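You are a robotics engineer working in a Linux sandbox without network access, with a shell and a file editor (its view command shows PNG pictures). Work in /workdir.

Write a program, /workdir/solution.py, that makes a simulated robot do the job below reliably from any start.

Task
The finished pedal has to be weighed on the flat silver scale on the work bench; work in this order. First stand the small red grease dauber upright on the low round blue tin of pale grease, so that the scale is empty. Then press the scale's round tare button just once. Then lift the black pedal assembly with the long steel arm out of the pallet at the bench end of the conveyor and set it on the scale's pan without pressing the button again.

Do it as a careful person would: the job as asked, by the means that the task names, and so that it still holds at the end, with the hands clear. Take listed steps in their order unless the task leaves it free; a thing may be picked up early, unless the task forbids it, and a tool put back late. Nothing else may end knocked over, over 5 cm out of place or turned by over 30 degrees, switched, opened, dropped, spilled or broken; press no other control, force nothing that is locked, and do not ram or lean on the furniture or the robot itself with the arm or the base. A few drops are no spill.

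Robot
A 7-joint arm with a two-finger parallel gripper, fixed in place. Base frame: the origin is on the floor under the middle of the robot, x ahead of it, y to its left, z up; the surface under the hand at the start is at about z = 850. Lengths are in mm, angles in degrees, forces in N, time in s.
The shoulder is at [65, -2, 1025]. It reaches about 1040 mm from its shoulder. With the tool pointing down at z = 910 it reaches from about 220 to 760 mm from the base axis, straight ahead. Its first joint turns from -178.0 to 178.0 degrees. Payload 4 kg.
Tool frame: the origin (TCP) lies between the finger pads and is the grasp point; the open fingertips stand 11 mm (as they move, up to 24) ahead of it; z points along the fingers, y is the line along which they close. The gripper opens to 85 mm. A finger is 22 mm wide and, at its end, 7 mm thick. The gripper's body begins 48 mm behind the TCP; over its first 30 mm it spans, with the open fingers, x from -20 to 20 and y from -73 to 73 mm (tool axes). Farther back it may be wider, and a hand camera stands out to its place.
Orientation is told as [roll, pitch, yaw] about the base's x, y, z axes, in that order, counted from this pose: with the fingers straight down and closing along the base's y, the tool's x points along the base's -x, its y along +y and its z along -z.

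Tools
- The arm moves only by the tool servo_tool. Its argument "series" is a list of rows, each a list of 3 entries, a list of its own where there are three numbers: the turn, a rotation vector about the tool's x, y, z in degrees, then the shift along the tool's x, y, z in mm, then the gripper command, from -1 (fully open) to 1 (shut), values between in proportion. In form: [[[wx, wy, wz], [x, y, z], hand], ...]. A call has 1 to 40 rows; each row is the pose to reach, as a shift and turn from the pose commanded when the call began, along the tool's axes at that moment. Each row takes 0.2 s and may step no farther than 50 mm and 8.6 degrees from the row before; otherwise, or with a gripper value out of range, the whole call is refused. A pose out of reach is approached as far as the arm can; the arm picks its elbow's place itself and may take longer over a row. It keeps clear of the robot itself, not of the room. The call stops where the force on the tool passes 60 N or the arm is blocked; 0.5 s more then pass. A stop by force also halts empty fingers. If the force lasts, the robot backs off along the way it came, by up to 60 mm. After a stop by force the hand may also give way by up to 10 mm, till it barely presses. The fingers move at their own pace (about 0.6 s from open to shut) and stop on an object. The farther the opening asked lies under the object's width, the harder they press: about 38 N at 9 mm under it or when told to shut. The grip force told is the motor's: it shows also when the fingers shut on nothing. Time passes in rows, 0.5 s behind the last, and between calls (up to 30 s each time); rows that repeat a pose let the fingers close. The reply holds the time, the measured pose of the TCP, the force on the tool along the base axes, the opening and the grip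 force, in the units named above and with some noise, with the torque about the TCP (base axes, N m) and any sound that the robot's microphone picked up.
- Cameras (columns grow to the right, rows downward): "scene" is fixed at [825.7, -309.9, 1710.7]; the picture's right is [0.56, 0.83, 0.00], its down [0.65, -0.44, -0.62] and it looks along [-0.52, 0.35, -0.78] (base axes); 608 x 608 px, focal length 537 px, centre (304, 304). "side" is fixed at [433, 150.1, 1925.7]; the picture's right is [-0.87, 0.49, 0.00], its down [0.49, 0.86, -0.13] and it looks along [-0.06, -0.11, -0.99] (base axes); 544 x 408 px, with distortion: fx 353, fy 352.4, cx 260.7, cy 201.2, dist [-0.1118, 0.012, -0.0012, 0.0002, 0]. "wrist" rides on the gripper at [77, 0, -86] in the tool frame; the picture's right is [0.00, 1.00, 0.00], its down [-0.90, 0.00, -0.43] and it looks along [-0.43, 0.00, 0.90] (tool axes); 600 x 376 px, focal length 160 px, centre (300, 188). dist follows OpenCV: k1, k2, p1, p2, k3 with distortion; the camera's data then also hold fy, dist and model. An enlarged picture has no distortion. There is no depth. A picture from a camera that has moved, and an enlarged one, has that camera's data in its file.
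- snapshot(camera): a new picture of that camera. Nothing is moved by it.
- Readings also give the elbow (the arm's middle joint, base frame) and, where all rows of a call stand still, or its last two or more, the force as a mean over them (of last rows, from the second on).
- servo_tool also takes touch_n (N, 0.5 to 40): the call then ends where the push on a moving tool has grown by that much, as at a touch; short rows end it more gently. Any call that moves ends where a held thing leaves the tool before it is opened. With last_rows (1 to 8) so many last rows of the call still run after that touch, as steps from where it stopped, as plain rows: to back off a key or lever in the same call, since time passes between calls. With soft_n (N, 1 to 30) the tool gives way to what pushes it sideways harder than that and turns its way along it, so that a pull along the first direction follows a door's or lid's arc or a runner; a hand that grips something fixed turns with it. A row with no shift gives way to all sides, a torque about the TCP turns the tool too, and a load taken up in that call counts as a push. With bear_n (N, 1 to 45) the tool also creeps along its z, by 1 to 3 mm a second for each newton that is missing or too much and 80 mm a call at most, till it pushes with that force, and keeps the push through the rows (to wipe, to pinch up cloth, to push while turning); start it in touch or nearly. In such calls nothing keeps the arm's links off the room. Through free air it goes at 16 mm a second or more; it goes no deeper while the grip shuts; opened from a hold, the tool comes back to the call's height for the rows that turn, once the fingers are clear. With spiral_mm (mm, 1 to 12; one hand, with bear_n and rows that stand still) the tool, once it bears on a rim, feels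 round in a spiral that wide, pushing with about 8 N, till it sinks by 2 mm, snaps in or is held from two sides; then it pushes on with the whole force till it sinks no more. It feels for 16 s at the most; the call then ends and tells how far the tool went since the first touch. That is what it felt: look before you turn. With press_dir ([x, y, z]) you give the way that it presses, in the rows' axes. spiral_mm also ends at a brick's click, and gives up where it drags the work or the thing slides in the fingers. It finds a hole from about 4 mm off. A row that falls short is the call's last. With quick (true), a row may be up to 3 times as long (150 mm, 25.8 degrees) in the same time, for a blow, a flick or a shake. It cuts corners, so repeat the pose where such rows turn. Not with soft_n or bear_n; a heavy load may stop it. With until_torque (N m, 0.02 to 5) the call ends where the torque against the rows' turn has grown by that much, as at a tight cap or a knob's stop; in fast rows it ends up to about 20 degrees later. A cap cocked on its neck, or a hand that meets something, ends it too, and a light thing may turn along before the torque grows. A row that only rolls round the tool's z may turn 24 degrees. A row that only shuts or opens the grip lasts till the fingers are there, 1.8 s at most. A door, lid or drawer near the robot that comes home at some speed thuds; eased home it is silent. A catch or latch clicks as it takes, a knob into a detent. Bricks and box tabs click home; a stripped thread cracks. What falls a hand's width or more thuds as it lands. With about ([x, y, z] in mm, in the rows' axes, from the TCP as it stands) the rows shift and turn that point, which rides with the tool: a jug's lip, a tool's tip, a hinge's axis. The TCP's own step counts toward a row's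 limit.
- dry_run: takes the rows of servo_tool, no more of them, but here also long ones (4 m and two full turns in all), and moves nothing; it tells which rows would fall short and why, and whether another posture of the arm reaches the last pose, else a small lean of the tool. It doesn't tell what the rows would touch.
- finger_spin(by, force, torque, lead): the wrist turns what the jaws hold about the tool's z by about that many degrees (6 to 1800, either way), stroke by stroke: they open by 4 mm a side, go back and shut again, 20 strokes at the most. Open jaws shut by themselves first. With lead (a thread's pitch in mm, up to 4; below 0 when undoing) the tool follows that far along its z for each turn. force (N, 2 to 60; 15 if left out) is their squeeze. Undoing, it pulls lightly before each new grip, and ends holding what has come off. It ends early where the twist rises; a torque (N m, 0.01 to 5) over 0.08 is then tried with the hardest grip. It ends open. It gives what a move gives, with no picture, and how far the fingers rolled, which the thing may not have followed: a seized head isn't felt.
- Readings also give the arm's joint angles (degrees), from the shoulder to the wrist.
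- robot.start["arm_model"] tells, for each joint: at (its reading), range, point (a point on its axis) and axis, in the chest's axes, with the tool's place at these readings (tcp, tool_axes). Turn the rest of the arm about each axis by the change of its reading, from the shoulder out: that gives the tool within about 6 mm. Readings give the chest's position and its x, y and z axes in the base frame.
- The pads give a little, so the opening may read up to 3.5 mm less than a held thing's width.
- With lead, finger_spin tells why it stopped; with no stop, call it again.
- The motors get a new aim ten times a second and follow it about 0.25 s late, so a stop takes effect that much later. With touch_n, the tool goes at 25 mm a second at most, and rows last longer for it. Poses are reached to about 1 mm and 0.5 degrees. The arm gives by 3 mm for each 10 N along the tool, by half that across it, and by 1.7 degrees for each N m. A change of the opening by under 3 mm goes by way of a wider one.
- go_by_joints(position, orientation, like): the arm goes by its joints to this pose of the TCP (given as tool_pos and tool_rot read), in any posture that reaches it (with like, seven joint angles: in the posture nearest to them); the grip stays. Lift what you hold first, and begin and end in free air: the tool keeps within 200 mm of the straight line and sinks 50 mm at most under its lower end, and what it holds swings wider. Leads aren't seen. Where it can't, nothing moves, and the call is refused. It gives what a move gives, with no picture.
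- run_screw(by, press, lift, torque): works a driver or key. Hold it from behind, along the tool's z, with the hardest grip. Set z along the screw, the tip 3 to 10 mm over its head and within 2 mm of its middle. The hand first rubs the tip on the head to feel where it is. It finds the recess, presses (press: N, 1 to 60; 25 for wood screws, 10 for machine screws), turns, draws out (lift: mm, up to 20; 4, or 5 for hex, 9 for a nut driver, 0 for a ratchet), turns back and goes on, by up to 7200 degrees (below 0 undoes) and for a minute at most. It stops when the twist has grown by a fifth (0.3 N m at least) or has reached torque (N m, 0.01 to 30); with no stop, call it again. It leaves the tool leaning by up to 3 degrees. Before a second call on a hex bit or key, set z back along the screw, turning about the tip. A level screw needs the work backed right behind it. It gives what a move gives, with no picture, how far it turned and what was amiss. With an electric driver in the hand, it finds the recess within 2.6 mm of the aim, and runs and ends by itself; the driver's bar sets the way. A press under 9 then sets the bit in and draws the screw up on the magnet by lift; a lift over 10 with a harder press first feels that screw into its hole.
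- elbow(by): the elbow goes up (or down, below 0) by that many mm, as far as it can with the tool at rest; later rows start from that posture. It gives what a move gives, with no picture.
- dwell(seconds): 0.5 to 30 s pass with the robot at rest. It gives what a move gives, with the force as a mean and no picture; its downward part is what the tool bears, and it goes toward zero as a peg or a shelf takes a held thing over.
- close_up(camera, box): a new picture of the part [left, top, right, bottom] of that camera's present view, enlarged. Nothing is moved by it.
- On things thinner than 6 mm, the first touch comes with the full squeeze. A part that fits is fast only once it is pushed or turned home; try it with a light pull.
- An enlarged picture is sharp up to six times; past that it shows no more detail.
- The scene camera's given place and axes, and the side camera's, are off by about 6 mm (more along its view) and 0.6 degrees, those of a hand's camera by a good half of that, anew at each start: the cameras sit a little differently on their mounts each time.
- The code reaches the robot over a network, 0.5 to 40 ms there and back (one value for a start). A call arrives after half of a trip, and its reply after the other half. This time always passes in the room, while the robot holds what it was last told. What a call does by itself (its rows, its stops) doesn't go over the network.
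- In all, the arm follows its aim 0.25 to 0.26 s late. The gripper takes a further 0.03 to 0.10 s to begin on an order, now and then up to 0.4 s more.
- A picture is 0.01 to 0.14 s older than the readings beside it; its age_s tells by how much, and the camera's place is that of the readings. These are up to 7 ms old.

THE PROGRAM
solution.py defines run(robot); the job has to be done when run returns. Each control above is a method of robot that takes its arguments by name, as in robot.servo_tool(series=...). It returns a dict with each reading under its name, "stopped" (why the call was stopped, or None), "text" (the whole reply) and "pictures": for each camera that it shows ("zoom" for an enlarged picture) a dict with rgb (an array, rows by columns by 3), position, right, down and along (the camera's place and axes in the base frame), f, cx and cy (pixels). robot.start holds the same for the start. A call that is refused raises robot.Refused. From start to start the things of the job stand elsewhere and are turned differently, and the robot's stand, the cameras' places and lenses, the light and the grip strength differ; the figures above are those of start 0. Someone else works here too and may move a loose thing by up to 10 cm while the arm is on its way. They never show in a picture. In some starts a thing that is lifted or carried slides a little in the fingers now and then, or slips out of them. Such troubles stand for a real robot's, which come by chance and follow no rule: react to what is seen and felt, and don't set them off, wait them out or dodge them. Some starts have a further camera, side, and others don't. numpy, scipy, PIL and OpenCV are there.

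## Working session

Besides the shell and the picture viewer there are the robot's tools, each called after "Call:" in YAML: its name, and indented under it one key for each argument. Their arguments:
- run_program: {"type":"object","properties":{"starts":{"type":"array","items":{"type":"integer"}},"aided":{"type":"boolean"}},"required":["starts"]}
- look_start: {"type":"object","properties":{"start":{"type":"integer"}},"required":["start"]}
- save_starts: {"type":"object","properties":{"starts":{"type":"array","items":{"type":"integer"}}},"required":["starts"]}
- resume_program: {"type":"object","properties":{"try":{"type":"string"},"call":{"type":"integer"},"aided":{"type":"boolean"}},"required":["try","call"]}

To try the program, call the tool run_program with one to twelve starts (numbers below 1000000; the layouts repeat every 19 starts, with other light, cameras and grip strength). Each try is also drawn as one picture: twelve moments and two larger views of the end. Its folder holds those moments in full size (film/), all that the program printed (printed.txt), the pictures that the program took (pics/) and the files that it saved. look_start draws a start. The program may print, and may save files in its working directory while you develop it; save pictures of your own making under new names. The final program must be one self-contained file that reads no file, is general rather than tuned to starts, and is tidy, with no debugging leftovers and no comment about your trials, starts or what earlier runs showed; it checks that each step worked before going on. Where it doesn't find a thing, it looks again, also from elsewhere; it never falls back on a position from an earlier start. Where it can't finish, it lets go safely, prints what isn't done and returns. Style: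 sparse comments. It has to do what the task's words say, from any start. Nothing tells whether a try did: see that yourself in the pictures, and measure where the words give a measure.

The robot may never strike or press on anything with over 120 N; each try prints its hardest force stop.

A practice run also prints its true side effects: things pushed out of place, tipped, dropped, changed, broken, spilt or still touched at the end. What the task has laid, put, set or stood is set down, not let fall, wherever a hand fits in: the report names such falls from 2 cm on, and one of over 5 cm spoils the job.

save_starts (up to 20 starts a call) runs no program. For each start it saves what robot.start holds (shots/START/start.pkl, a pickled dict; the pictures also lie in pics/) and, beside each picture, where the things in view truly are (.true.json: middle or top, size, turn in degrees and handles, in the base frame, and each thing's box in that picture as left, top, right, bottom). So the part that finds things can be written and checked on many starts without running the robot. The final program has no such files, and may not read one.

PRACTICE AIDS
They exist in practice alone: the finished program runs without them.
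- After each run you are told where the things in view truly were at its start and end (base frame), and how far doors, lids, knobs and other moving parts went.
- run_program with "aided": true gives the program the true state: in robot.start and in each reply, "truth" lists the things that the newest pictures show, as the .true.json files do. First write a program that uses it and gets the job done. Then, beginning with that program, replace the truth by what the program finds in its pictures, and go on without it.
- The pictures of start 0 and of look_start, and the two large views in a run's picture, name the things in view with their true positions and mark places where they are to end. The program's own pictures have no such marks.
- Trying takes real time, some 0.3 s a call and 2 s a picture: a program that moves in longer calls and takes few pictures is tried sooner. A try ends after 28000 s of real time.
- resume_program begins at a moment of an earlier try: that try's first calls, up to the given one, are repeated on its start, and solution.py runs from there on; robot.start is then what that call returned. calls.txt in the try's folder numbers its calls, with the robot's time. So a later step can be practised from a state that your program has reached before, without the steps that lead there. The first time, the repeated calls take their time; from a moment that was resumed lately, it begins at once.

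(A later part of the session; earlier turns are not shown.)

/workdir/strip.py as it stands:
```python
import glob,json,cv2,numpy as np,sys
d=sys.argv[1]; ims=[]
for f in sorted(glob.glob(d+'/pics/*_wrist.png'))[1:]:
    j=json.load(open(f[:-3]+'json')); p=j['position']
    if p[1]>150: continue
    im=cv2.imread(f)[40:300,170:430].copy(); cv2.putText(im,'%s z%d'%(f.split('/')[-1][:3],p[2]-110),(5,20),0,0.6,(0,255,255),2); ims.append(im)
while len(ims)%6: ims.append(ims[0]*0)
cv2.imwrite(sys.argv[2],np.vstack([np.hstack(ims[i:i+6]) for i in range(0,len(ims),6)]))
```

Call:
run_program:
  starts: [132,133,134,135,136,137,138,139,140,141,142,143]

```text
start 132: the program ran to its end; ended at 100 s after 88 calls; force stops 0; side effects: none; picture: runs/065_start132/film.png
truly, at the start (base frame, mm): grease dauber middle [506.0, 478.0, 903.0], turned 94.0 degrees; grease tin middle [247.0, 515.0, 862.0], turned -101.0 degrees; parts scale tare button middle [451.0, 516.0, 869.0], slid to -0.0 (shut 0.0, open 2.0); pedal assembly middle [575.0, -148.0, 955.0], turned 180.0 degrees; parts scale pan top [506.0, 412.0, 868.0], turned 180.0 degrees; line direction switch middle [-75.0, 500.0, 947.0], turned to -40.0 degrees (shut -40.0, open 40.0); parts bin middle [80.0, 490.0, 885.0], turned 180.0 degrees; cap screw middle [69.0, 471.0, 859.0], turned 98.0 degrees; cap screw middle [115.0, 491.0, 859.0], turned -12.0 degrees; cap screw middle [82.0, 514.0, 859.0], turned 112.0 degrees; far belt button middle [-75.0, 585.0, 943.0], slid to -0.0 (shut 0.0, open 4.0); cap screw middle [46.0, 533.0, 859.0], turned 4.0 degrees; cap screw middle [93.0, 529.0, 859.0], turned -70.0 degrees; ram switch middle [-170.0, 500.0, 947.0], turned to -40.0 degrees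 (shut -40.0, open 40.0); cap screw middle [98.0, 553.0, 859.0], turned -82.0 degrees; near belt button middle [-170.0, 585.0, 943.0], slid to -0.0 (shut 0.0, open 4.0)
truly, at the end (base frame, mm): grease dauber middle [245.0, 517.0, 909.0], turned 121.0 degrees; grease tin middle [247.0, 515.0, 862.0], turned -101.0 degrees; parts scale tare button middle [451.0, 516.0, 869.0], slid to -0.0 (shut 0.0, open 2.0); pedal assembly middle [505.0, 393.0, 926.0], turned -179.0 degrees; parts scale pan top [506.0, 412.0, 868.0], turned 180.0 degrees; pedal arm middle [450.0, 524.0, 963.0], turned to -0.0 degrees (shut 0.0, open 13.0); parts scale middle [506.0, 430.0, 859.0], turned 180.0 degrees; black block middle [507.0, 47.0, 918.0], turned 180.0 degrees
truly, parts that move: parts scale tare button slides from 0 (shut) to 2 (open) mm: -0 at the start, -0 to 1.5 on the way, -0 at the end; line direction switch turns from -40 (shut) to 40 (open) degrees: -40 at the start, -40 to -40 on the way, -40 at the end; far belt button slides from 0 (shut) to 4 (open) mm: -0 at the start, -0 to -0 on the way, -0 at the end; ram switch turns from -40 (shut) to 40 (open) degrees: -40 at the start, -40 to -40 on the way, -40 at the end; near belt button slides from 0 (shut) to 4 (open) mm: -0 at the start, -0 to -0 on the way, -0 at the end; pedal arm turns from 0 (shut) to 13 (open) degrees: -0 at the start, -0 to -0 on the way, -0 at the end

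start 133: the program ran to its end; ended at 134 s after 106 calls; force stops 0; side effects: none; picture: runs/065_start133/film.png
truly, at the start (base frame, mm): grease dauber middle [490.0, 379.0, 903.0], turned -51.0 degrees; grease tin middle [291.0, 404.0, 862.0], turned 108.0 degrees; parts scale tare button middle [395.0, 433.0, 869.0], slid to -0.0 (shut 0.0, open 2.0); pedal assembly middle [575.0, -198.0, 955.0], turned 180.0 degrees; parts scale pan top [450.0, 329.0, 868.0], turned 180.0 degrees; pedal arm middle [522.0, -66.0, 992.0], turned to -0.0 degrees (shut 0.0, open 13.0); black block middle [507.0, -3.0, 918.0], turned 180.0 degrees; parts scale middle [450.0, 347.0, 859.0], turned 180.0 degrees; fixture pallet middle [585.0, -100.0, 921.0], turned 180.0 degrees
truly, at the end (base frame, mm): grease dauber middle [290.0, 404.0, 909.0], turned -36.0 degrees; grease tin middle [291.0, 404.0, 862.0], turned 108.0 degrees; parts scale tare button middle [395.0, 433.0, 869.0], slid to -0.0 (shut 0.0, open 2.0); pedal assembly middle [447.0, 308.0, 926.0], turned 180.0 degrees; parts scale pan top [450.0, 329.0, 868.0], turned 180.0 degrees; pedal arm middle [395.0, 440.0, 963.0], turned to -0.0 degrees (shut 0.0, open 13.0); parts scale middle [450.0, 347.0, 859.0], turned 180.0 degrees; black block middle [507.0, -3.0, 918.0], turned 180.0 degrees; parts bin middle [80.0, 440.0, 885.0], turned 180.0 degrees; cap screw middle [93.0, 479.0, 859.0], turned -70.0 degrees; cap screw middle [98.0, 503.0, 859.0], turned -82.0 degrees
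truly, parts that move: parts scale tare button slides from 0 (shut) to 2 (open) mm: -0 at the start, -0 to 1.6 on the way, -0 at the end; pedal arm turns from 0 (shut) to 13 (open) degrees: -0 at the start, -0 to -0 on the way, -0 at the end; line direction switch turns from -40 (shut) to 40 (open) degrees: -40 at the start, -40 to -40 on the way, -40 at the end

start 134: the program ran to its end; ended at 96 s after 75 calls; force stops 0; side effects: none; picture: runs/065_start134/film.png
truly, at the start (base frame, mm): grease dauber middle [439.0, 442.0, 903.0], turned 171.0 degrees; grease tin middle [183.0, 316.0, 862.0], turned 9.0 degrees; parts scale tare button middle [345.0, 546.0, 869.0], slid to -0.0 (shut 0.0, open 2.0); pedal assembly middle [525.0, -198.0, 955.0], turned 180.0 degrees; parts scale pan top [400.0, 442.0, 868.0], turned 180.0 degrees; black block middle [457.0, -3.0, 918.0], turned 180.0 degrees; pedal arm middle [472.0, -66.0, 992.0], turned to -0.0 degrees (shut 0.0, open 13.0); parts scale middle [400.0, 460.0, 859.0], turned 180.0 degrees
truly, at the end (base frame, mm): grease dauber middle [182.0, 316.0, 909.0], turned -169.0 degrees; grease tin middle [183.0, 316.0, 862.0], turned 9.0 degrees; parts scale tare button middle [345.0, 546.0, 869.0], slid to -0.0 (shut 0.0, open 2.0); pedal assembly middle [400.0, 421.0, 926.0], turned -179.0 degrees; parts scale pan top [400.0, 442.0, 868.0], turned 180.0 degrees; pedal arm middle [346.0, 552.0, 963.0], turned to -0.0 degrees (shut 0.0, open 13.0); parts scale middle [400.0, 460.0, 859.0], turned 180.0 degrees; cap screw middle [65.0, 441.0, 859.0], turned -12.0 degrees; parts bin middle [30.0, 440.0, 885.0], turned 180.0 degrees; pivot bush middle [66.0, 628.0, 864.0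], turned 139.0 degrees
truly, parts that move: parts scale tare button slides from 0 (shut) to 2 (open) mm: -0 at the start, -0 to 1.6 on the way, -0 at the end; pedal arm turns from 0 (shut) to 13 (open) degrees: -0 at the start, -0 to -0 on the way, -0 at the end; line direction switch turns from -40 (shut) to 40 (open) degrees: -40 at the start, -40 to -40 on the way, -40 at the end; far belt button slides from 0 (shut) to 4 (open) mm: -0 at the start, -0 to -0 on the way, -0 at the end

start 135: the program ran to its end; ended at 101 s after 83 calls; force stops 0; side effects: none; picture: runs/065_start135/film.png
truly, at the start (base frame, mm): grease dauber middle [430.0, 470.0, 903.0], turned 155.0 degrees; grease tin middle [175.0, 419.0, 862.0], turned 109.0 degrees; parts scale tare button middle [345.0, 638.0, 869.0], slid to -0.0 (shut 0.0, open 2.0); pedal assembly middle [525.0, -98.0, 955.0], turned 180.0 degrees; parts scale pan top [400.0, 534.0, 868.0], turned 180.0 degrees; parts bin middle [30.0, 540.0, 885.0], turned 180.0 degrees; cap screw middle [65.0, 541.0, 859.0], turned -12.0 degrees; cap screw middle [19.0, 521.0, 859.0], turned 98.0 degrees; cap screw middle [32.0, 564.0, 859.0], turned 112.0 degrees; cap screw middle [43.0, 579.0, 859.0], turned -70.0 degrees; line direction switch middle [-125.0, 550.0, 947.0], turned to -40.0 degrees (shut -40.0, open 40.0); cap screw middle [48.0, 603.0, 859.0], turned -82.0 degrees; cap screw middle [-4.0, 583.0, 859.0], turned 4.0 degrees; parts scale middle [400.0, 552.0, 859.0], turned 180.0 degrees
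truly, at the end (base frame, mm): grease dauber middle [175.0, 421.0, 909.0], turned 151.0 degrees; grease tin middle [175.0, 419.0, 862.0], turned 109.0 degrees; parts scale tare button middle [345.0, 638.0, 869.0], slid to -0.0 (shut 0.0, open 2.0); pedal assembly middle [400.0, 513.0, 926.0], turned -180.0 degrees; parts scale pan top [400.0, 534.0, 868.0], turned 180.0 degrees; pedal arm middle [346.0, 645.0, 963.0], turned to -0.0 degrees (shut 0.0, open 13.0); parts scale middle [400.0, 552.0, 859.0], turned 180.0 degrees; cap screw middle [48.0, 603.0, 859.0], turned -82.0 degrees; cap screw middle [43.0, 579.0, 859.0], turned -70.0 degrees; parts bin middle [30.0, 540.0, 885.0], turned 180.0 degrees; pivot bush middle [66.0, 728.0, 864.0], turned 139.0 degrees; cap screw middle [32.0, 564.0, 859.0], turned 112.0 degrees
truly, parts that move: parts scale tare button slides from 0 (shut) to 2 (open) mm: -0 at the start, -0 to 1.4 on the way, -0 at the end; line direction switch turns from -40 (shut) to 40 (open) degrees: -40 at the start, -40 to -40 on the way, -40 at the end; pedal arm turns from 0 (shut) to 13 (open) degrees: -0 at the start, -0 to -0 on the way, -0 at the end; far belt button slides from 0 (shut) to 4 (open) mm: -0 at the start, -0 to -0 on the way, -0 at the end

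start 136: the program ran to its end; ended at 94 s after 74 calls; force stops 0; side effects: none; picture: runs/065_start136/film.png
truly, at the start (base frame, mm): grease dauber middle [411.0, 421.0, 903.0], turned -84.0 degrees; grease tin middle [291.0, 532.0, 862.0], turned 126.0 degrees; parts scale tare button middle [395.0, 482.0, 869.0], slid to -0.0 (shut 0.0, open 2.0); pedal assembly middle [575.0, -148.0, 955.0], turned 180.0 degrees; parts scale pan top [450.0, 378.0, 868.0], turned 180.0 degrees; pedal arm middle [522.0, -16.0, 992.0], turned to -0.0 degrees (shut 0.0, open 13.0); black block middle [507.0, 47.0, 918.0], turned 180.0 degrees; fixture pallet middle [585.0, -50.0, 921.0], turned 180.0 degrees
truly, at the end (base frame, mm): grease dauber middle [291.0, 532.0, 909.0], turned -68.0 degrees; grease tin middle [291.0, 532.0, 862.0], turned 126.0 degrees; parts scale tare button middle [395.0, 482.0, 869.0], slid to -0.0 (shut 0.0, open 2.0); pedal assembly middle [452.0, 358.0, 926.0], turned -179.0 degrees; parts scale pan top [450.0, 378.0, 868.0], turned 180.0 degrees; pedal arm middle [397.0, 490.0, 963.0], turned to -0.0 degrees (shut 0.0, open 13.0); parts scale middle [450.0, 396.0, 859.0], turned 180.0 degrees; black block middle [507.0, 47.0, 918.0], turned 180.0 degrees; parts bin middle [80.0, 490.0, 885.0], turned 180.0 degrees; cap screw middle [93.0, 529.0, 859.0], turned -70.0 degrees; cap screw middle [98.0, 553.0, 859.0], turned -82.0 degrees
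truly, parts that move: parts scale tare button slides from 0 (shut) to 2 (open) mm: -0 at the start, -0 to 1.5 on the way, -0 at the end; pedal arm turns from 0 (shut) to 13 (open) degrees: -0 at the start, -0 to -0 on the way, -0 at the end

start 137: the program ran to its end; ended at 98 s after 75 calls; force stops 0; side effects: none; picture: runs/065_start137/film.png
truly, at the start (base frame, mm): grease dauber middle [401.0, 510.0, 903.0], turned -19.0 degrees; grease tin middle [199.0, 532.0, 862.0], turned 86.0 degrees; parts scale tare button middle [313.0, 566.0, 869.0], slid to -0.0 (shut 0.0, open 2.0); pedal assembly middle [525.0, -98.0, 955.0], turned 180.0 degrees; parts scale pan top [368.0, 462.0, 868.0], turned 180.0 degrees; pedal arm middle [472.0, 34.0, 992.0], turned to -0.0 degrees (shut 0.0, open 13.0); black block middle [457.0, 97.0, 918.0], turned 180.0 degrees; fixture pallet middle [535.0, 0.0, 921.0], turned 180.0 degrees
truly, at the end (base frame, mm): grease dauber middle [199.0, 532.0, 909.0], turned 1.0 degrees; grease tin middle [199.0, 532.0, 862.0], turned 86.0 degrees; parts scale tare button middle [313.0, 566.0, 869.0], slid to -0.0 (shut 0.0, open 2.0); pedal assembly middle [369.0, 437.0, 926.0], turned -179.0 degrees; parts scale pan top [368.0, 462.0, 868.0], turned 180.0 degrees; pedal arm middle [314.0, 568.0, 963.0], turned to -0.0 degrees (shut 0.0, open 13.0); parts scale middle [368.0, 480.0, 859.0], turned 180.0 degrees; parts bin middle [30.0, 540.0, 885.0], turned 180.0 degrees; cap screw middle [32.0, 564.0, 859.0], turned 112.0 degrees; cap screw middle [19.0, 521.0, 859.0], turned 98.0 degrees; black block middle [457.0, 97.0, 918.0], turned 180.0 degrees
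truly, parts that move: parts scale tare button slides from 0 (shut) to 2 (open) mm: -0 at the start, -0 to 1.7 on the way, -0 at the end; pedal arm turns from 0 (shut) to 13 (open) degrees: -0 at the start, -0 to -0 on the way, -0 at the end; line direction switch turns from -40 (shut) to 40 (open) degrees: -40 at the start, -40 to -40 on the way, -40 at the end; far belt button slides from 0 (shut) to 4 (open) mm: -0 at the start, -0 to -0 on the way, -0 at the end

start 138: the program ran to its end; ended at 103 s after 81 calls; force stops 0; side effects: none; picture: runs/065_start138/film.png
truly, at the start (base frame, mm): grease dauber middle [449.0, 460.0, 903.0], turned 21.0 degrees; grease tin middle [321.0, 285.0, 862.0], turned 141.0 degrees; parts scale tare button middle [445.0, 593.0, 869.0], slid to -0.0 (shut 0.0, open 2.0); pedal assembly middle [625.0, -198.0, 955.0], turned 180.0 degrees; parts scale pan top [500.0, 489.0, 868.0], turned 180.0 degrees; pedal arm middle [572.0, -66.0, 992.0], turned to -0.0 degrees (shut 0.0, open 13.0); black block middle [557.0, -3.0, 918.0], turned 180.0 degrees; fixture pallet middle [635.0, -100.0, 921.0], turned 180.0 degrees
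truly, at the end (base frame, mm): grease dauber middle [322.0, 283.0, 909.0], turned 19.0 degrees; grease tin middle [321.0, 285.0, 862.0], turned 141.0 degrees; parts scale tare button middle [445.0, 593.0, 869.0], slid to -0.0 (shut 0.0, open 2.0); pedal assembly middle [501.0, 468.0, 926.0], turned -179.0 degrees; parts scale pan top [500.0, 489.0, 868.0], turned 180.0 degrees; pedal arm middle [446.0, 599.0, 963.0], turned to -0.0 degrees (shut 0.0, open 13.0); parts scale middle [500.0, 507.0, 859.0], turned 180.0 degrees; cap screw middle [143.0, 479.0, 859.0], turned -70.0 degrees; parts bin middle [130.0, 440.0, 885.0], turned 180.0 degrees; cap screw middle [132.0, 464.0, 859.0], turned 112.0 degrees; parts bin middle [130.0, 640.0, 885.0], turned 180.0 degrees
truly, parts that move: parts scale tare button slides from 0 (shut) to 2 (open) mm: -0 at the start, -0 to 1.4 on the way, -0 at the end; pedal arm turns from 0 (shut) to 13 (open) degrees: -0 at the start, -0 to -0 on the way, -0 at the end; line direction switch turns from -40 (shut) to 40 (open) degrees: -40 at the start, -40 to -40 on the way, -40 at the end; far belt button slides from 0 (shut) to 4 (open) mm: -0 at the start, -0 to -0 on the way, -0 at the end

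start 139: the program ran to its end; ended at 97 s after 74 calls; force stops 0; side effects: none; picture: runs/065_start139/film.png
truly, at the start (base frame, mm): grease dauber middle [560.0, 490.0, 903.0], turned -26.0 degrees; grease tin middle [321.0, 481.0, 862.0], turned -88.0 degrees; parts scale tare button middle [520.0, 516.0, 869.0], slid to -0.0 (shut 0.0, open 2.0); pedal assembly middle [575.0, -148.0, 955.0], turned 180.0 degrees; parts scale pan top [575.0, 412.0, 868.0], turned -180.0 degrees; pedal arm middle [522.0, -16.0, 992.0], turned to -0.0 degrees (shut 0.0, open 13.0); black block middle [507.0, 47.0, 918.0], turned 180.0 degrees; fixture pallet middle [585.0, -50.0, 921.0], turned -180.0 degrees
truly, at the end (base frame, mm): grease dauber middle [321.0, 484.0, 909.0], turned -9.0 degrees; grease tin middle [321.0, 481.0, 862.0], turned -88.0 degrees; parts scale tare button middle [520.0, 516.0, 869.0], slid to -0.0 (shut 0.0, open 2.0); pedal assembly middle [575.0, 394.0, 926.0], turned -179.0 degrees; parts scale pan top [575.0, 412.0, 868.0], turned 180.0 degrees; pedal arm middle [519.0, 524.0, 963.0], turned to -0.0 degrees (shut 0.0, open 13.0); parts scale middle [575.0, 430.0, 859.0], turned 180.0 degrees; black block middle [507.0, 47.0, 918.0], turned 180.0 degrees
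truly, parts that move: parts scale tare button slides from 0 (shut) to 2 (open) mm: -0 at the start, -0 to 1.4 on the way, -0 at the end; pedal arm turns from 0 (shut) to 13 (open) degrees: -0 at the start, -0 to -0 on the way, -0 at the end; line direction switch turns from -40 (shut) to 40 (open) degrees: -40 at the start, -40 to -40 on the way, -40 at the end

start 140: the program ran to its end; ended at 99 s after 78 calls; force stops 0; side effects: none; picture: runs/065_start140/film.png
truly, at the start (base frame, mm): grease dauber middle [414.0, 588.0, 903.0], turned 113.0 degrees; grease tin middle [201.0, 360.0, 862.0], turned -91.0 degrees; parts scale tare button middle [395.0, 626.0, 869.0], slid to -0.0 (shut 0.0, open 2.0); pedal assembly middle [575.0, -148.0, 955.0], turned 180.0 degrees; parts scale pan top [450.0, 522.0, 868.0], turned 180.0 degrees; line direction switch middle [-75.0, 500.0, 947.0], turned to -40.0 degrees (shut -40.0, open 40.0); parts bin middle [80.0, 490.0, 885.0], turned 180.0 degrees; cap screw middle [69.0, 471.0, 859.0], turned 98.0 degrees; cap screw middle [115.0, 491.0, 859.0], turned -12.0 degrees; far belt button middle [-75.0, 585.0, 943.0], slid to -0.0 (shut 0.0, open 4.0); cap screw middle [82.0, 514.0, 859.0], turned 112.0 degrees; cap screw middle [93.0, 529.0, 859.0], turned -70.0 degrees; cap screw middle [46.0, 533.0, 859.0], turned 4.0 degrees; cap screw middle [98.0, 553.0, 859.0], turned -82.0 degrees; line start button middle [-75.0, 675.0, 943.0], slid to -0.0 (shut 0.0, open 4.0); parts bin middle [80.0, 690.0, 885.0], turned 180.0 degrees
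truly, at the end (base frame, mm): grease dauber middle [200.0, 360.0, 909.0], turned 123.0 degrees; grease tin middle [201.0, 360.0, 862.0], turned -91.0 degrees; parts scale tare button middle [395.0, 626.0, 869.0], slid to -0.0 (shut 0.0, open 2.0); pedal assembly middle [451.0, 498.0, 926.0], turned -180.0 degrees; parts scale pan top [450.0, 522.0, 868.0], turned 180.0 degrees; pedal arm middle [397.0, 630.0, 963.0], turned to -0.0 degrees (shut 0.0, open 13.0); parts scale middle [450.0, 540.0, 859.0], turned 180.0 degrees; cap screw middle [115.0, 491.0, 859.0], turned -12.0 degrees; cap screw middle [98.0, 553.0, 859.0], turned -82.0 degrees; cap screw middle [93.0, 529.0, 859.0], turned -70.0 degrees; pivot bush middle [116.0, 678.0, 864.0], turned 139.0 degrees; parts bin middle [80.0, 490.0, 885.0], turned 180.0 degrees; cap screw middle [82.0, 514.0, 859.0], turned 112.0 degrees
truly, parts that move: parts scale tare button slides from 0 (shut) to 2 (open) mm: -0 at the start, -0 to 1.4 on the way, -0 at the end; line direction switch turns from -40 (shut) to 40 (open) degrees: -40 at the start, -40 to -40 on the way, -40 at the end; far belt button slides from 0 (shut) to 4 (open) mm: -0 at the start, -0 to -0 on the way, -0 at the end; line start button slides from 0 (shut) to 4 (open) mm: -0 at the start, -0 to -0 on the way, -0 at the end; pedal arm turns from 0 (shut) to 13 (open) degrees: -0 at the start, -0 to -0 on the way, -0 at the end

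start 141: the program ran to its end; ended at 92 s after 78 calls; force stops 0; side effects: none; picture: runs/065_start141/film.png
truly, at the start (base frame, mm): grease dauber middle [408.0, 311.0, 903.0], turned 150.0 degrees; grease tin middle [231.0, 446.0, 862.0], turned -19.0 degrees; parts scale tare button middle [395.0, 456.0, 869.0], slid to -0.0 (shut 0.0, open 2.0); pedal assembly middle [575.0, -148.0, 955.0], turned 180.0 degrees; parts scale pan top [450.0, 352.0, 868.0], turned 180.0 degrees; parts scale middle [450.0, 370.0, 859.0], turned 180.0 degrees; black block middle [507.0, 47.0, 918.0], turned 180.0 degrees; pedal arm middle [522.0, -16.0, 992.0], turned to -0.0 degrees (shut 0.0, open 13.0)
truly, at the end (base frame, mm): grease dauber middle [232.0, 448.0, 909.0], turned 175.0 degrees; grease tin middle [231.0, 446.0, 862.0], turned -19.0 degrees; parts scale tare button middle [395.0, 456.0, 869.0], slid to -0.0 (shut 0.0, open 2.0); pedal assembly middle [449.0, 334.0, 926.0], turned -180.0 degrees; parts scale pan top [450.0, 352.0, 868.0], turned 180.0 degrees; pedal arm middle [395.0, 465.0, 963.0], turned to -0.0 degrees (shut 0.0, open 13.0); parts scale middle [450.0, 370.0, 859.0], turned 180.0 degrees; black block middle [507.0, 47.0, 918.0], turned 180.0 degrees; parts bin middle [80.0, 490.0, 885.0], turned 180.0 degrees
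truly, parts that move: parts scale tare button slides from 0 (shut) to 2 (open) mm: -0 at the start, -0 to 1.5 on the way, -0 at the end; pedal arm turns from 0 (shut) to 13 (open) degrees: -0 at the start, -0 to -0 on the way, -0 at the end; line direction switch turns from -40 (shut) to 40 (open) degrees: -40 at the start, -40 to -40 on the way, -40 at the end; far belt button slides from 0 (shut) to 4 (open) mm: -0 at the start, -0 to -0 on the way, -0 at the end; line start button slides from 0 (shut) to 4 (open) mm: -0 at the start, -0 to -0 on the way, -0 at the end; ram switch turns from -40 (shut) to 40 (open) degrees: -40 at the start, -40 to -40 on the way, -40 at the end

start 142: the program ran to its end; ended at 102 s after 83 calls; force stops 0; side effects: none; picture: runs/065_start142/film.png
truly, at the start (base frame, mm): grease dauber middle [443.0, 435.0, 903.0], turned 17.0 degrees; grease tin middle [235.0, 675.0, 862.0], turned -144.0 degrees; parts scale tare button middle [395.0, 577.0, 869.0], slid to -0.0 (shut 0.0, open 2.0); pedal assembly middle [575.0, -148.0, 955.0], turned 180.0 degrees; parts scale pan top [450.0, 473.0, 868.0], turned 180.0 degrees; pedal arm middle [522.0, -16.0, 992.0], turned to -0.0 degrees (shut 0.0, open 13.0); black block middle [507.0, 47.0, 918.0], turned 180.0 degrees; fixture pallet middle [585.0, -50.0, 921.0], turned 180.0 degrees
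truly, at the end (base frame, mm): grease dauber middle [235.0, 678.0, 909.0], turned 48.0 degrees; grease tin middle [235.0, 675.0, 862.0], turned -144.0 degrees; parts scale tare button middle [395.0, 577.0, 869.0], slid to -0.0 (shut 0.0, open 2.0); pedal assembly middle [452.0, 452.0, 926.0], turned -179.0 degrees; parts scale pan top [450.0, 473.0, 868.0], turned 180.0 degrees; pedal arm middle [398.0, 583.0, 963.0], turned to -0.0 degrees (shut 0.0, open 13.0); parts scale middle [450.0, 491.0, 859.0], turned 180.0 degrees; cap screw middle [98.0, 553.0, 859.0], turned -82.0 degrees; cap screw middle [93.0, 529.0, 859.0], turned -70.0 degrees; parts bin middle [80.0, 490.0, 885.0], turned 180.0 degrees; cap screw middle [82.0, 514.0, 859.0], turned 112.0 degrees; pivot bush middle [116.0, 678.0, 864.0], turned 139.0 degrees
truly, parts that move: parts scale tare button slides from 0 (shut) to 2 (open) mm: -0 at the start, -0 to 1.4 on the way, -0 at the end; pedal arm turns from 0 (shut) to 13 (open) degrees: -0 at the start, -0 to -0 on the way, -0 at the end

start 143: the program ran to its end; ended at 109 s after 79 calls; force stops 0; side effects: none; picture: runs/065_start143/film.png
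truly, at the start (base frame, mm): grease dauber middle [573.0, 475.0, 903.0], turned -116.0 degrees; grease tin middle [223.0, 485.0, 862.0], turned 101.0 degrees; parts scale tare button middle [563.0, 516.0, 869.0], slid to -0.0 (shut 0.0, open 2.0); pedal assembly middle [575.0, -148.0, 955.0], turned 180.0 degrees; parts scale pan top [618.0, 412.0, 868.0], turned 180.0 degrees; pedal arm middle [522.0, -16.0, 992.0], turned to -0.0 degrees (shut 0.0, open 13.0); black block middle [507.0, 47.0, 918.0], turned 180.0 degrees; fixture pallet middle [585.0, -50.0, 921.0], turned 180.0 degrees
truly, at the end (base frame, mm): grease dauber middle [225.0, 487.0, 909.0], turned -93.0 degrees; grease tin middle [223.0, 485.0, 862.0], turned 101.0 degrees; parts scale tare button middle [563.0, 516.0, 869.0], slid to -0.0 (shut 0.0, open 2.0); pedal assembly middle [597.0, 390.0, 926.0], turned -179.0 degrees; parts scale pan top [618.0, 412.0, 868.0], turned 180.0 degrees; pedal arm middle [542.0, 521.0, 963.0], turned to -0.0 degrees (shut 0.0, open 13.0); parts scale middle [618.0, 430.0, 859.0], turned 180.0 degrees; black block middle [507.0, 47.0, 918.0], turned 180.0 degrees
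truly, parts that move: parts scale tare button slides from 0 (shut) to 2 (open) mm: -0 at the start, -0 to 1.4 on the way, -0 at the end; pedal arm turns from 0 (shut) to 13 (open) degrees: -0 at the start, -0 to -0 on the way, -0 at the end; line direction switch turns from -40 (shut) to 40 (open) degrees: -40 at the start, -40 to -40 on the way, -40 at the end
```

```bash
cd /workdir && python audit.py 065; cmp solution.py final.py && echo same; grep -nE "open\(|truth|pickle|start [0-9]" solution.py; python - <<'E'
import glob,json,cv2,numpy as np
from final import *
# presses per try: looks taken just above the button are followed by a 22 mm touch move; count the calls between the last scale look and the pedal view
for d in sorted(glob.glob('runs/062_*')+glob.glob('runs/065_*')):
    calls=[l.split() for l in open(d+'/calls.txt')]
    s=''.join({'servo_tool':'s','go_by_joints':'G','snapshot':'p','close_up':'z'}[c[3]] for c in calls)
    print(d[9:], s)
E
python strip.py runs/065_start133 s133.png
```

```text
065_start132 dauber grips 1 pedal grips 1 | 0@1007 0@1060 0@1139 0@1066b 0@1066b ''
065_start133 dauber grips 1 pedal grips 2 | 12@1008 21@1110 21@1117 | 0@1008 0@1060 0@1140 7@1067b ''
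065_start134 dauber grips 1 pedal grips 1 | 1@1008 1@1063 1@1140 1@1064b ''
065_start135 dauber grips 1 pedal grips 1 | 0@1009 0@1060 0@1141 9@1067b ''
065_start136 dauber grips 1 pedal grips 1 | 0@1008 0@1059 0@1140 0@1063b ''
065_start137 dauber grips 1 pedal grips 1 | 0@1010 0@1065 1@1140 1@1069b ''
065_start138 dauber grips 1 pedal grips 1 | 0@1011 1@1061 1@1139 5@1066b ''
065_start139 dauber grips 1 pedal grips 1 | 0@1009 0@1059 0@1139 3@1064b ''
065_start140 dauber grips 1 pedal grips 1 | 0@1012 0@1059 0@1141 1@1064b 1@1064b ''
065_start141 dauber grips 1 pedal grips 1 | 0@1007 0@1061 0@1140 1@1065b 1@1065b ''
065_start142 dauber grips 1 pedal grips 1 | 0@1009 0@1059 0@1140 0@1065b ''
065_start143 dauber grips 1 pedal grips 1 | 1@1012 0@1061 0@1139 6@1066b 6@1066b ''
same
start122 sGpzpzpzspzspzsspzspzspzspssspzsssspzpzspzspzsssssGpspssssssspssssspspspsspzssssssppz
start123 sGpzpzpzspzspzspssspzsssspzpzspzspzsssssGpspssssssspsssspspspsspzssssssppz
start124 sGpzpzpzspzspsspzspzspzspssspzsssspzpzspzspzsssssGpspssssssspssssspspspsspzpzzzssssssppz
start125 sGpzpzpzspzspzsspzspzspzspssspzsssspzpzspzspzsssssGpspssssssspssssspspspsspzssssssppz
start126 sGpzpzpzspzspzspssssspsGpzpzspzsGspzspzssssGssspsGpzsGspzspzssssGssssspzsGspzspzsssssssspzpzspzspzspssspzsssspzpzspzspzsssssGpspssssssspsssspspspsspzpzzzssssssppz
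start127 sGpzpzpzspzspzspssspzsssspzpzspzspzsssssGpspssssssspssssspsssspspssssssspsssspspspsspzpssssssppz
start128 sGpzpzpzspzspzspssspzsssspzpzspzspzsssssGpspssssssspssssspspspsspzpzzzssssssppz
start129 sGpzpzpzspzspzspssspzsssspzpzspzspzsssssGpspssssssspssssspspspsspzssssssppz
start130 sGpzpzpzspzspsspzspzspzspssspzsssspzpzspzspzsssssGpspssssssspssssspspspsspzssssssppz
start131 sGpzpzpsGpsGspzspzspzspssspzsssspzpzspzspzsssssGpspssssssspssssspspspsspzssssssppz
start132 sGpzpzpzspzspzsspzspzspzspssspzsssspzpzspzspzsssssGpspssssssspsssspspspsspzpzzzssssssppz
start133 sGpzpzpzspzspzsspzspzspzspssspzsssspzpzspzspzsssssGpspssssssspssssspssssspspssssssspsssspspspsspzssssssppz
start134 sGpzpzpzspzspzspssspzsssspzpzspzspzsssssGpspssssssspssssspspspsspzssssssppz
start135 sGpzpzpzspzspsspzspzspzspssspzsssspzpzspzspzsssssGpspssssssspsssspspspsspzssssssppz
start136 sGpzpzpzspzspzspssspzsssspzpzspzspzsssssGpspssssssspsssspspspsspzssssssppz
start137 sGpzpzpzspzspzspssspzsssspzpzspzspzsssssGpspssssssspssssspspspsspzssssssppz
start138 sGpzpzpzspzspzspssspzsssspzpzspzzzsGpzspzsssssGpspssssssspssssspspspsspzssssssppz
start139 sGpzpzpzspzspzspssspzsssspzpzspzspzsssssGpspssssssspsssspspspsspzssssssppz
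start140 sGpzpzpzspzspzspssspzsssspzpzspzspzsssssGpspssssssspssssspspspsspzpzsssssssppz
start141 sGpzpzpzspzspzspssspzsssspzpzspzspzsssssGpspssssssspsssspspspsspzpzzzssssssppz
start142 sGpzpzpzspzspsspzspzspzspssspzsssspzpzspzspzsssssGpspssssssspsssspspspsspzssssssppz
start143 sGpzpzpzspzspzspssspzsssspzpzspzspzsssssGpspssssssspssssspspspsspzpzzzssssssppz
```

View /workdir/s133.png

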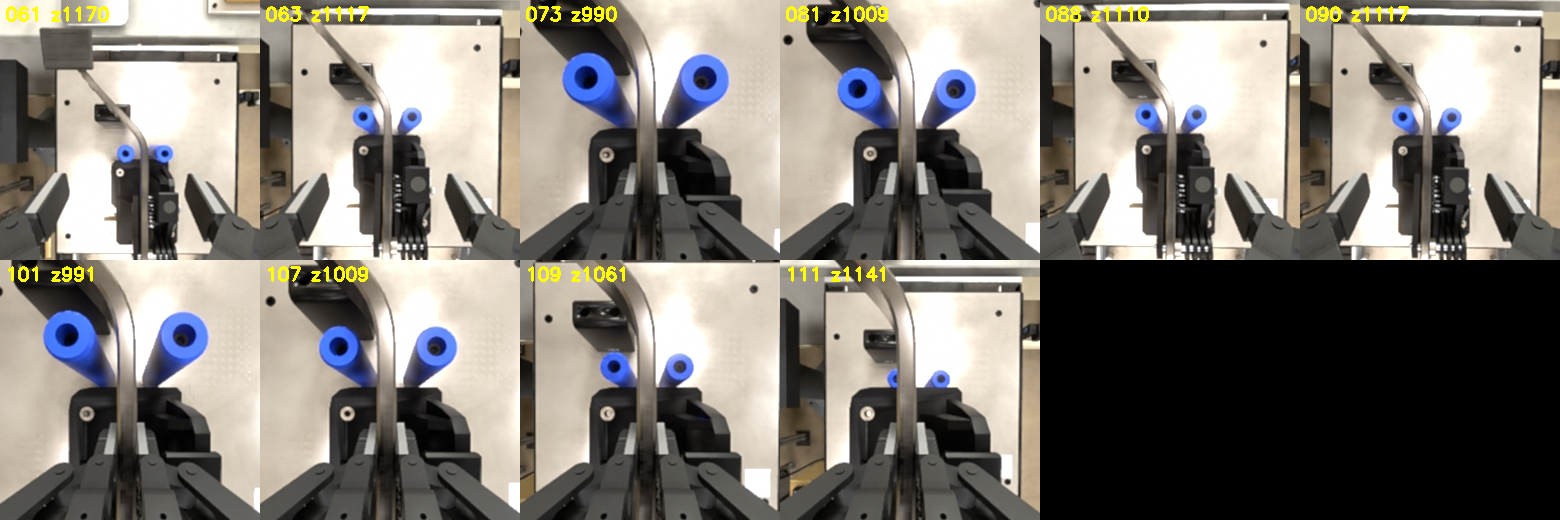

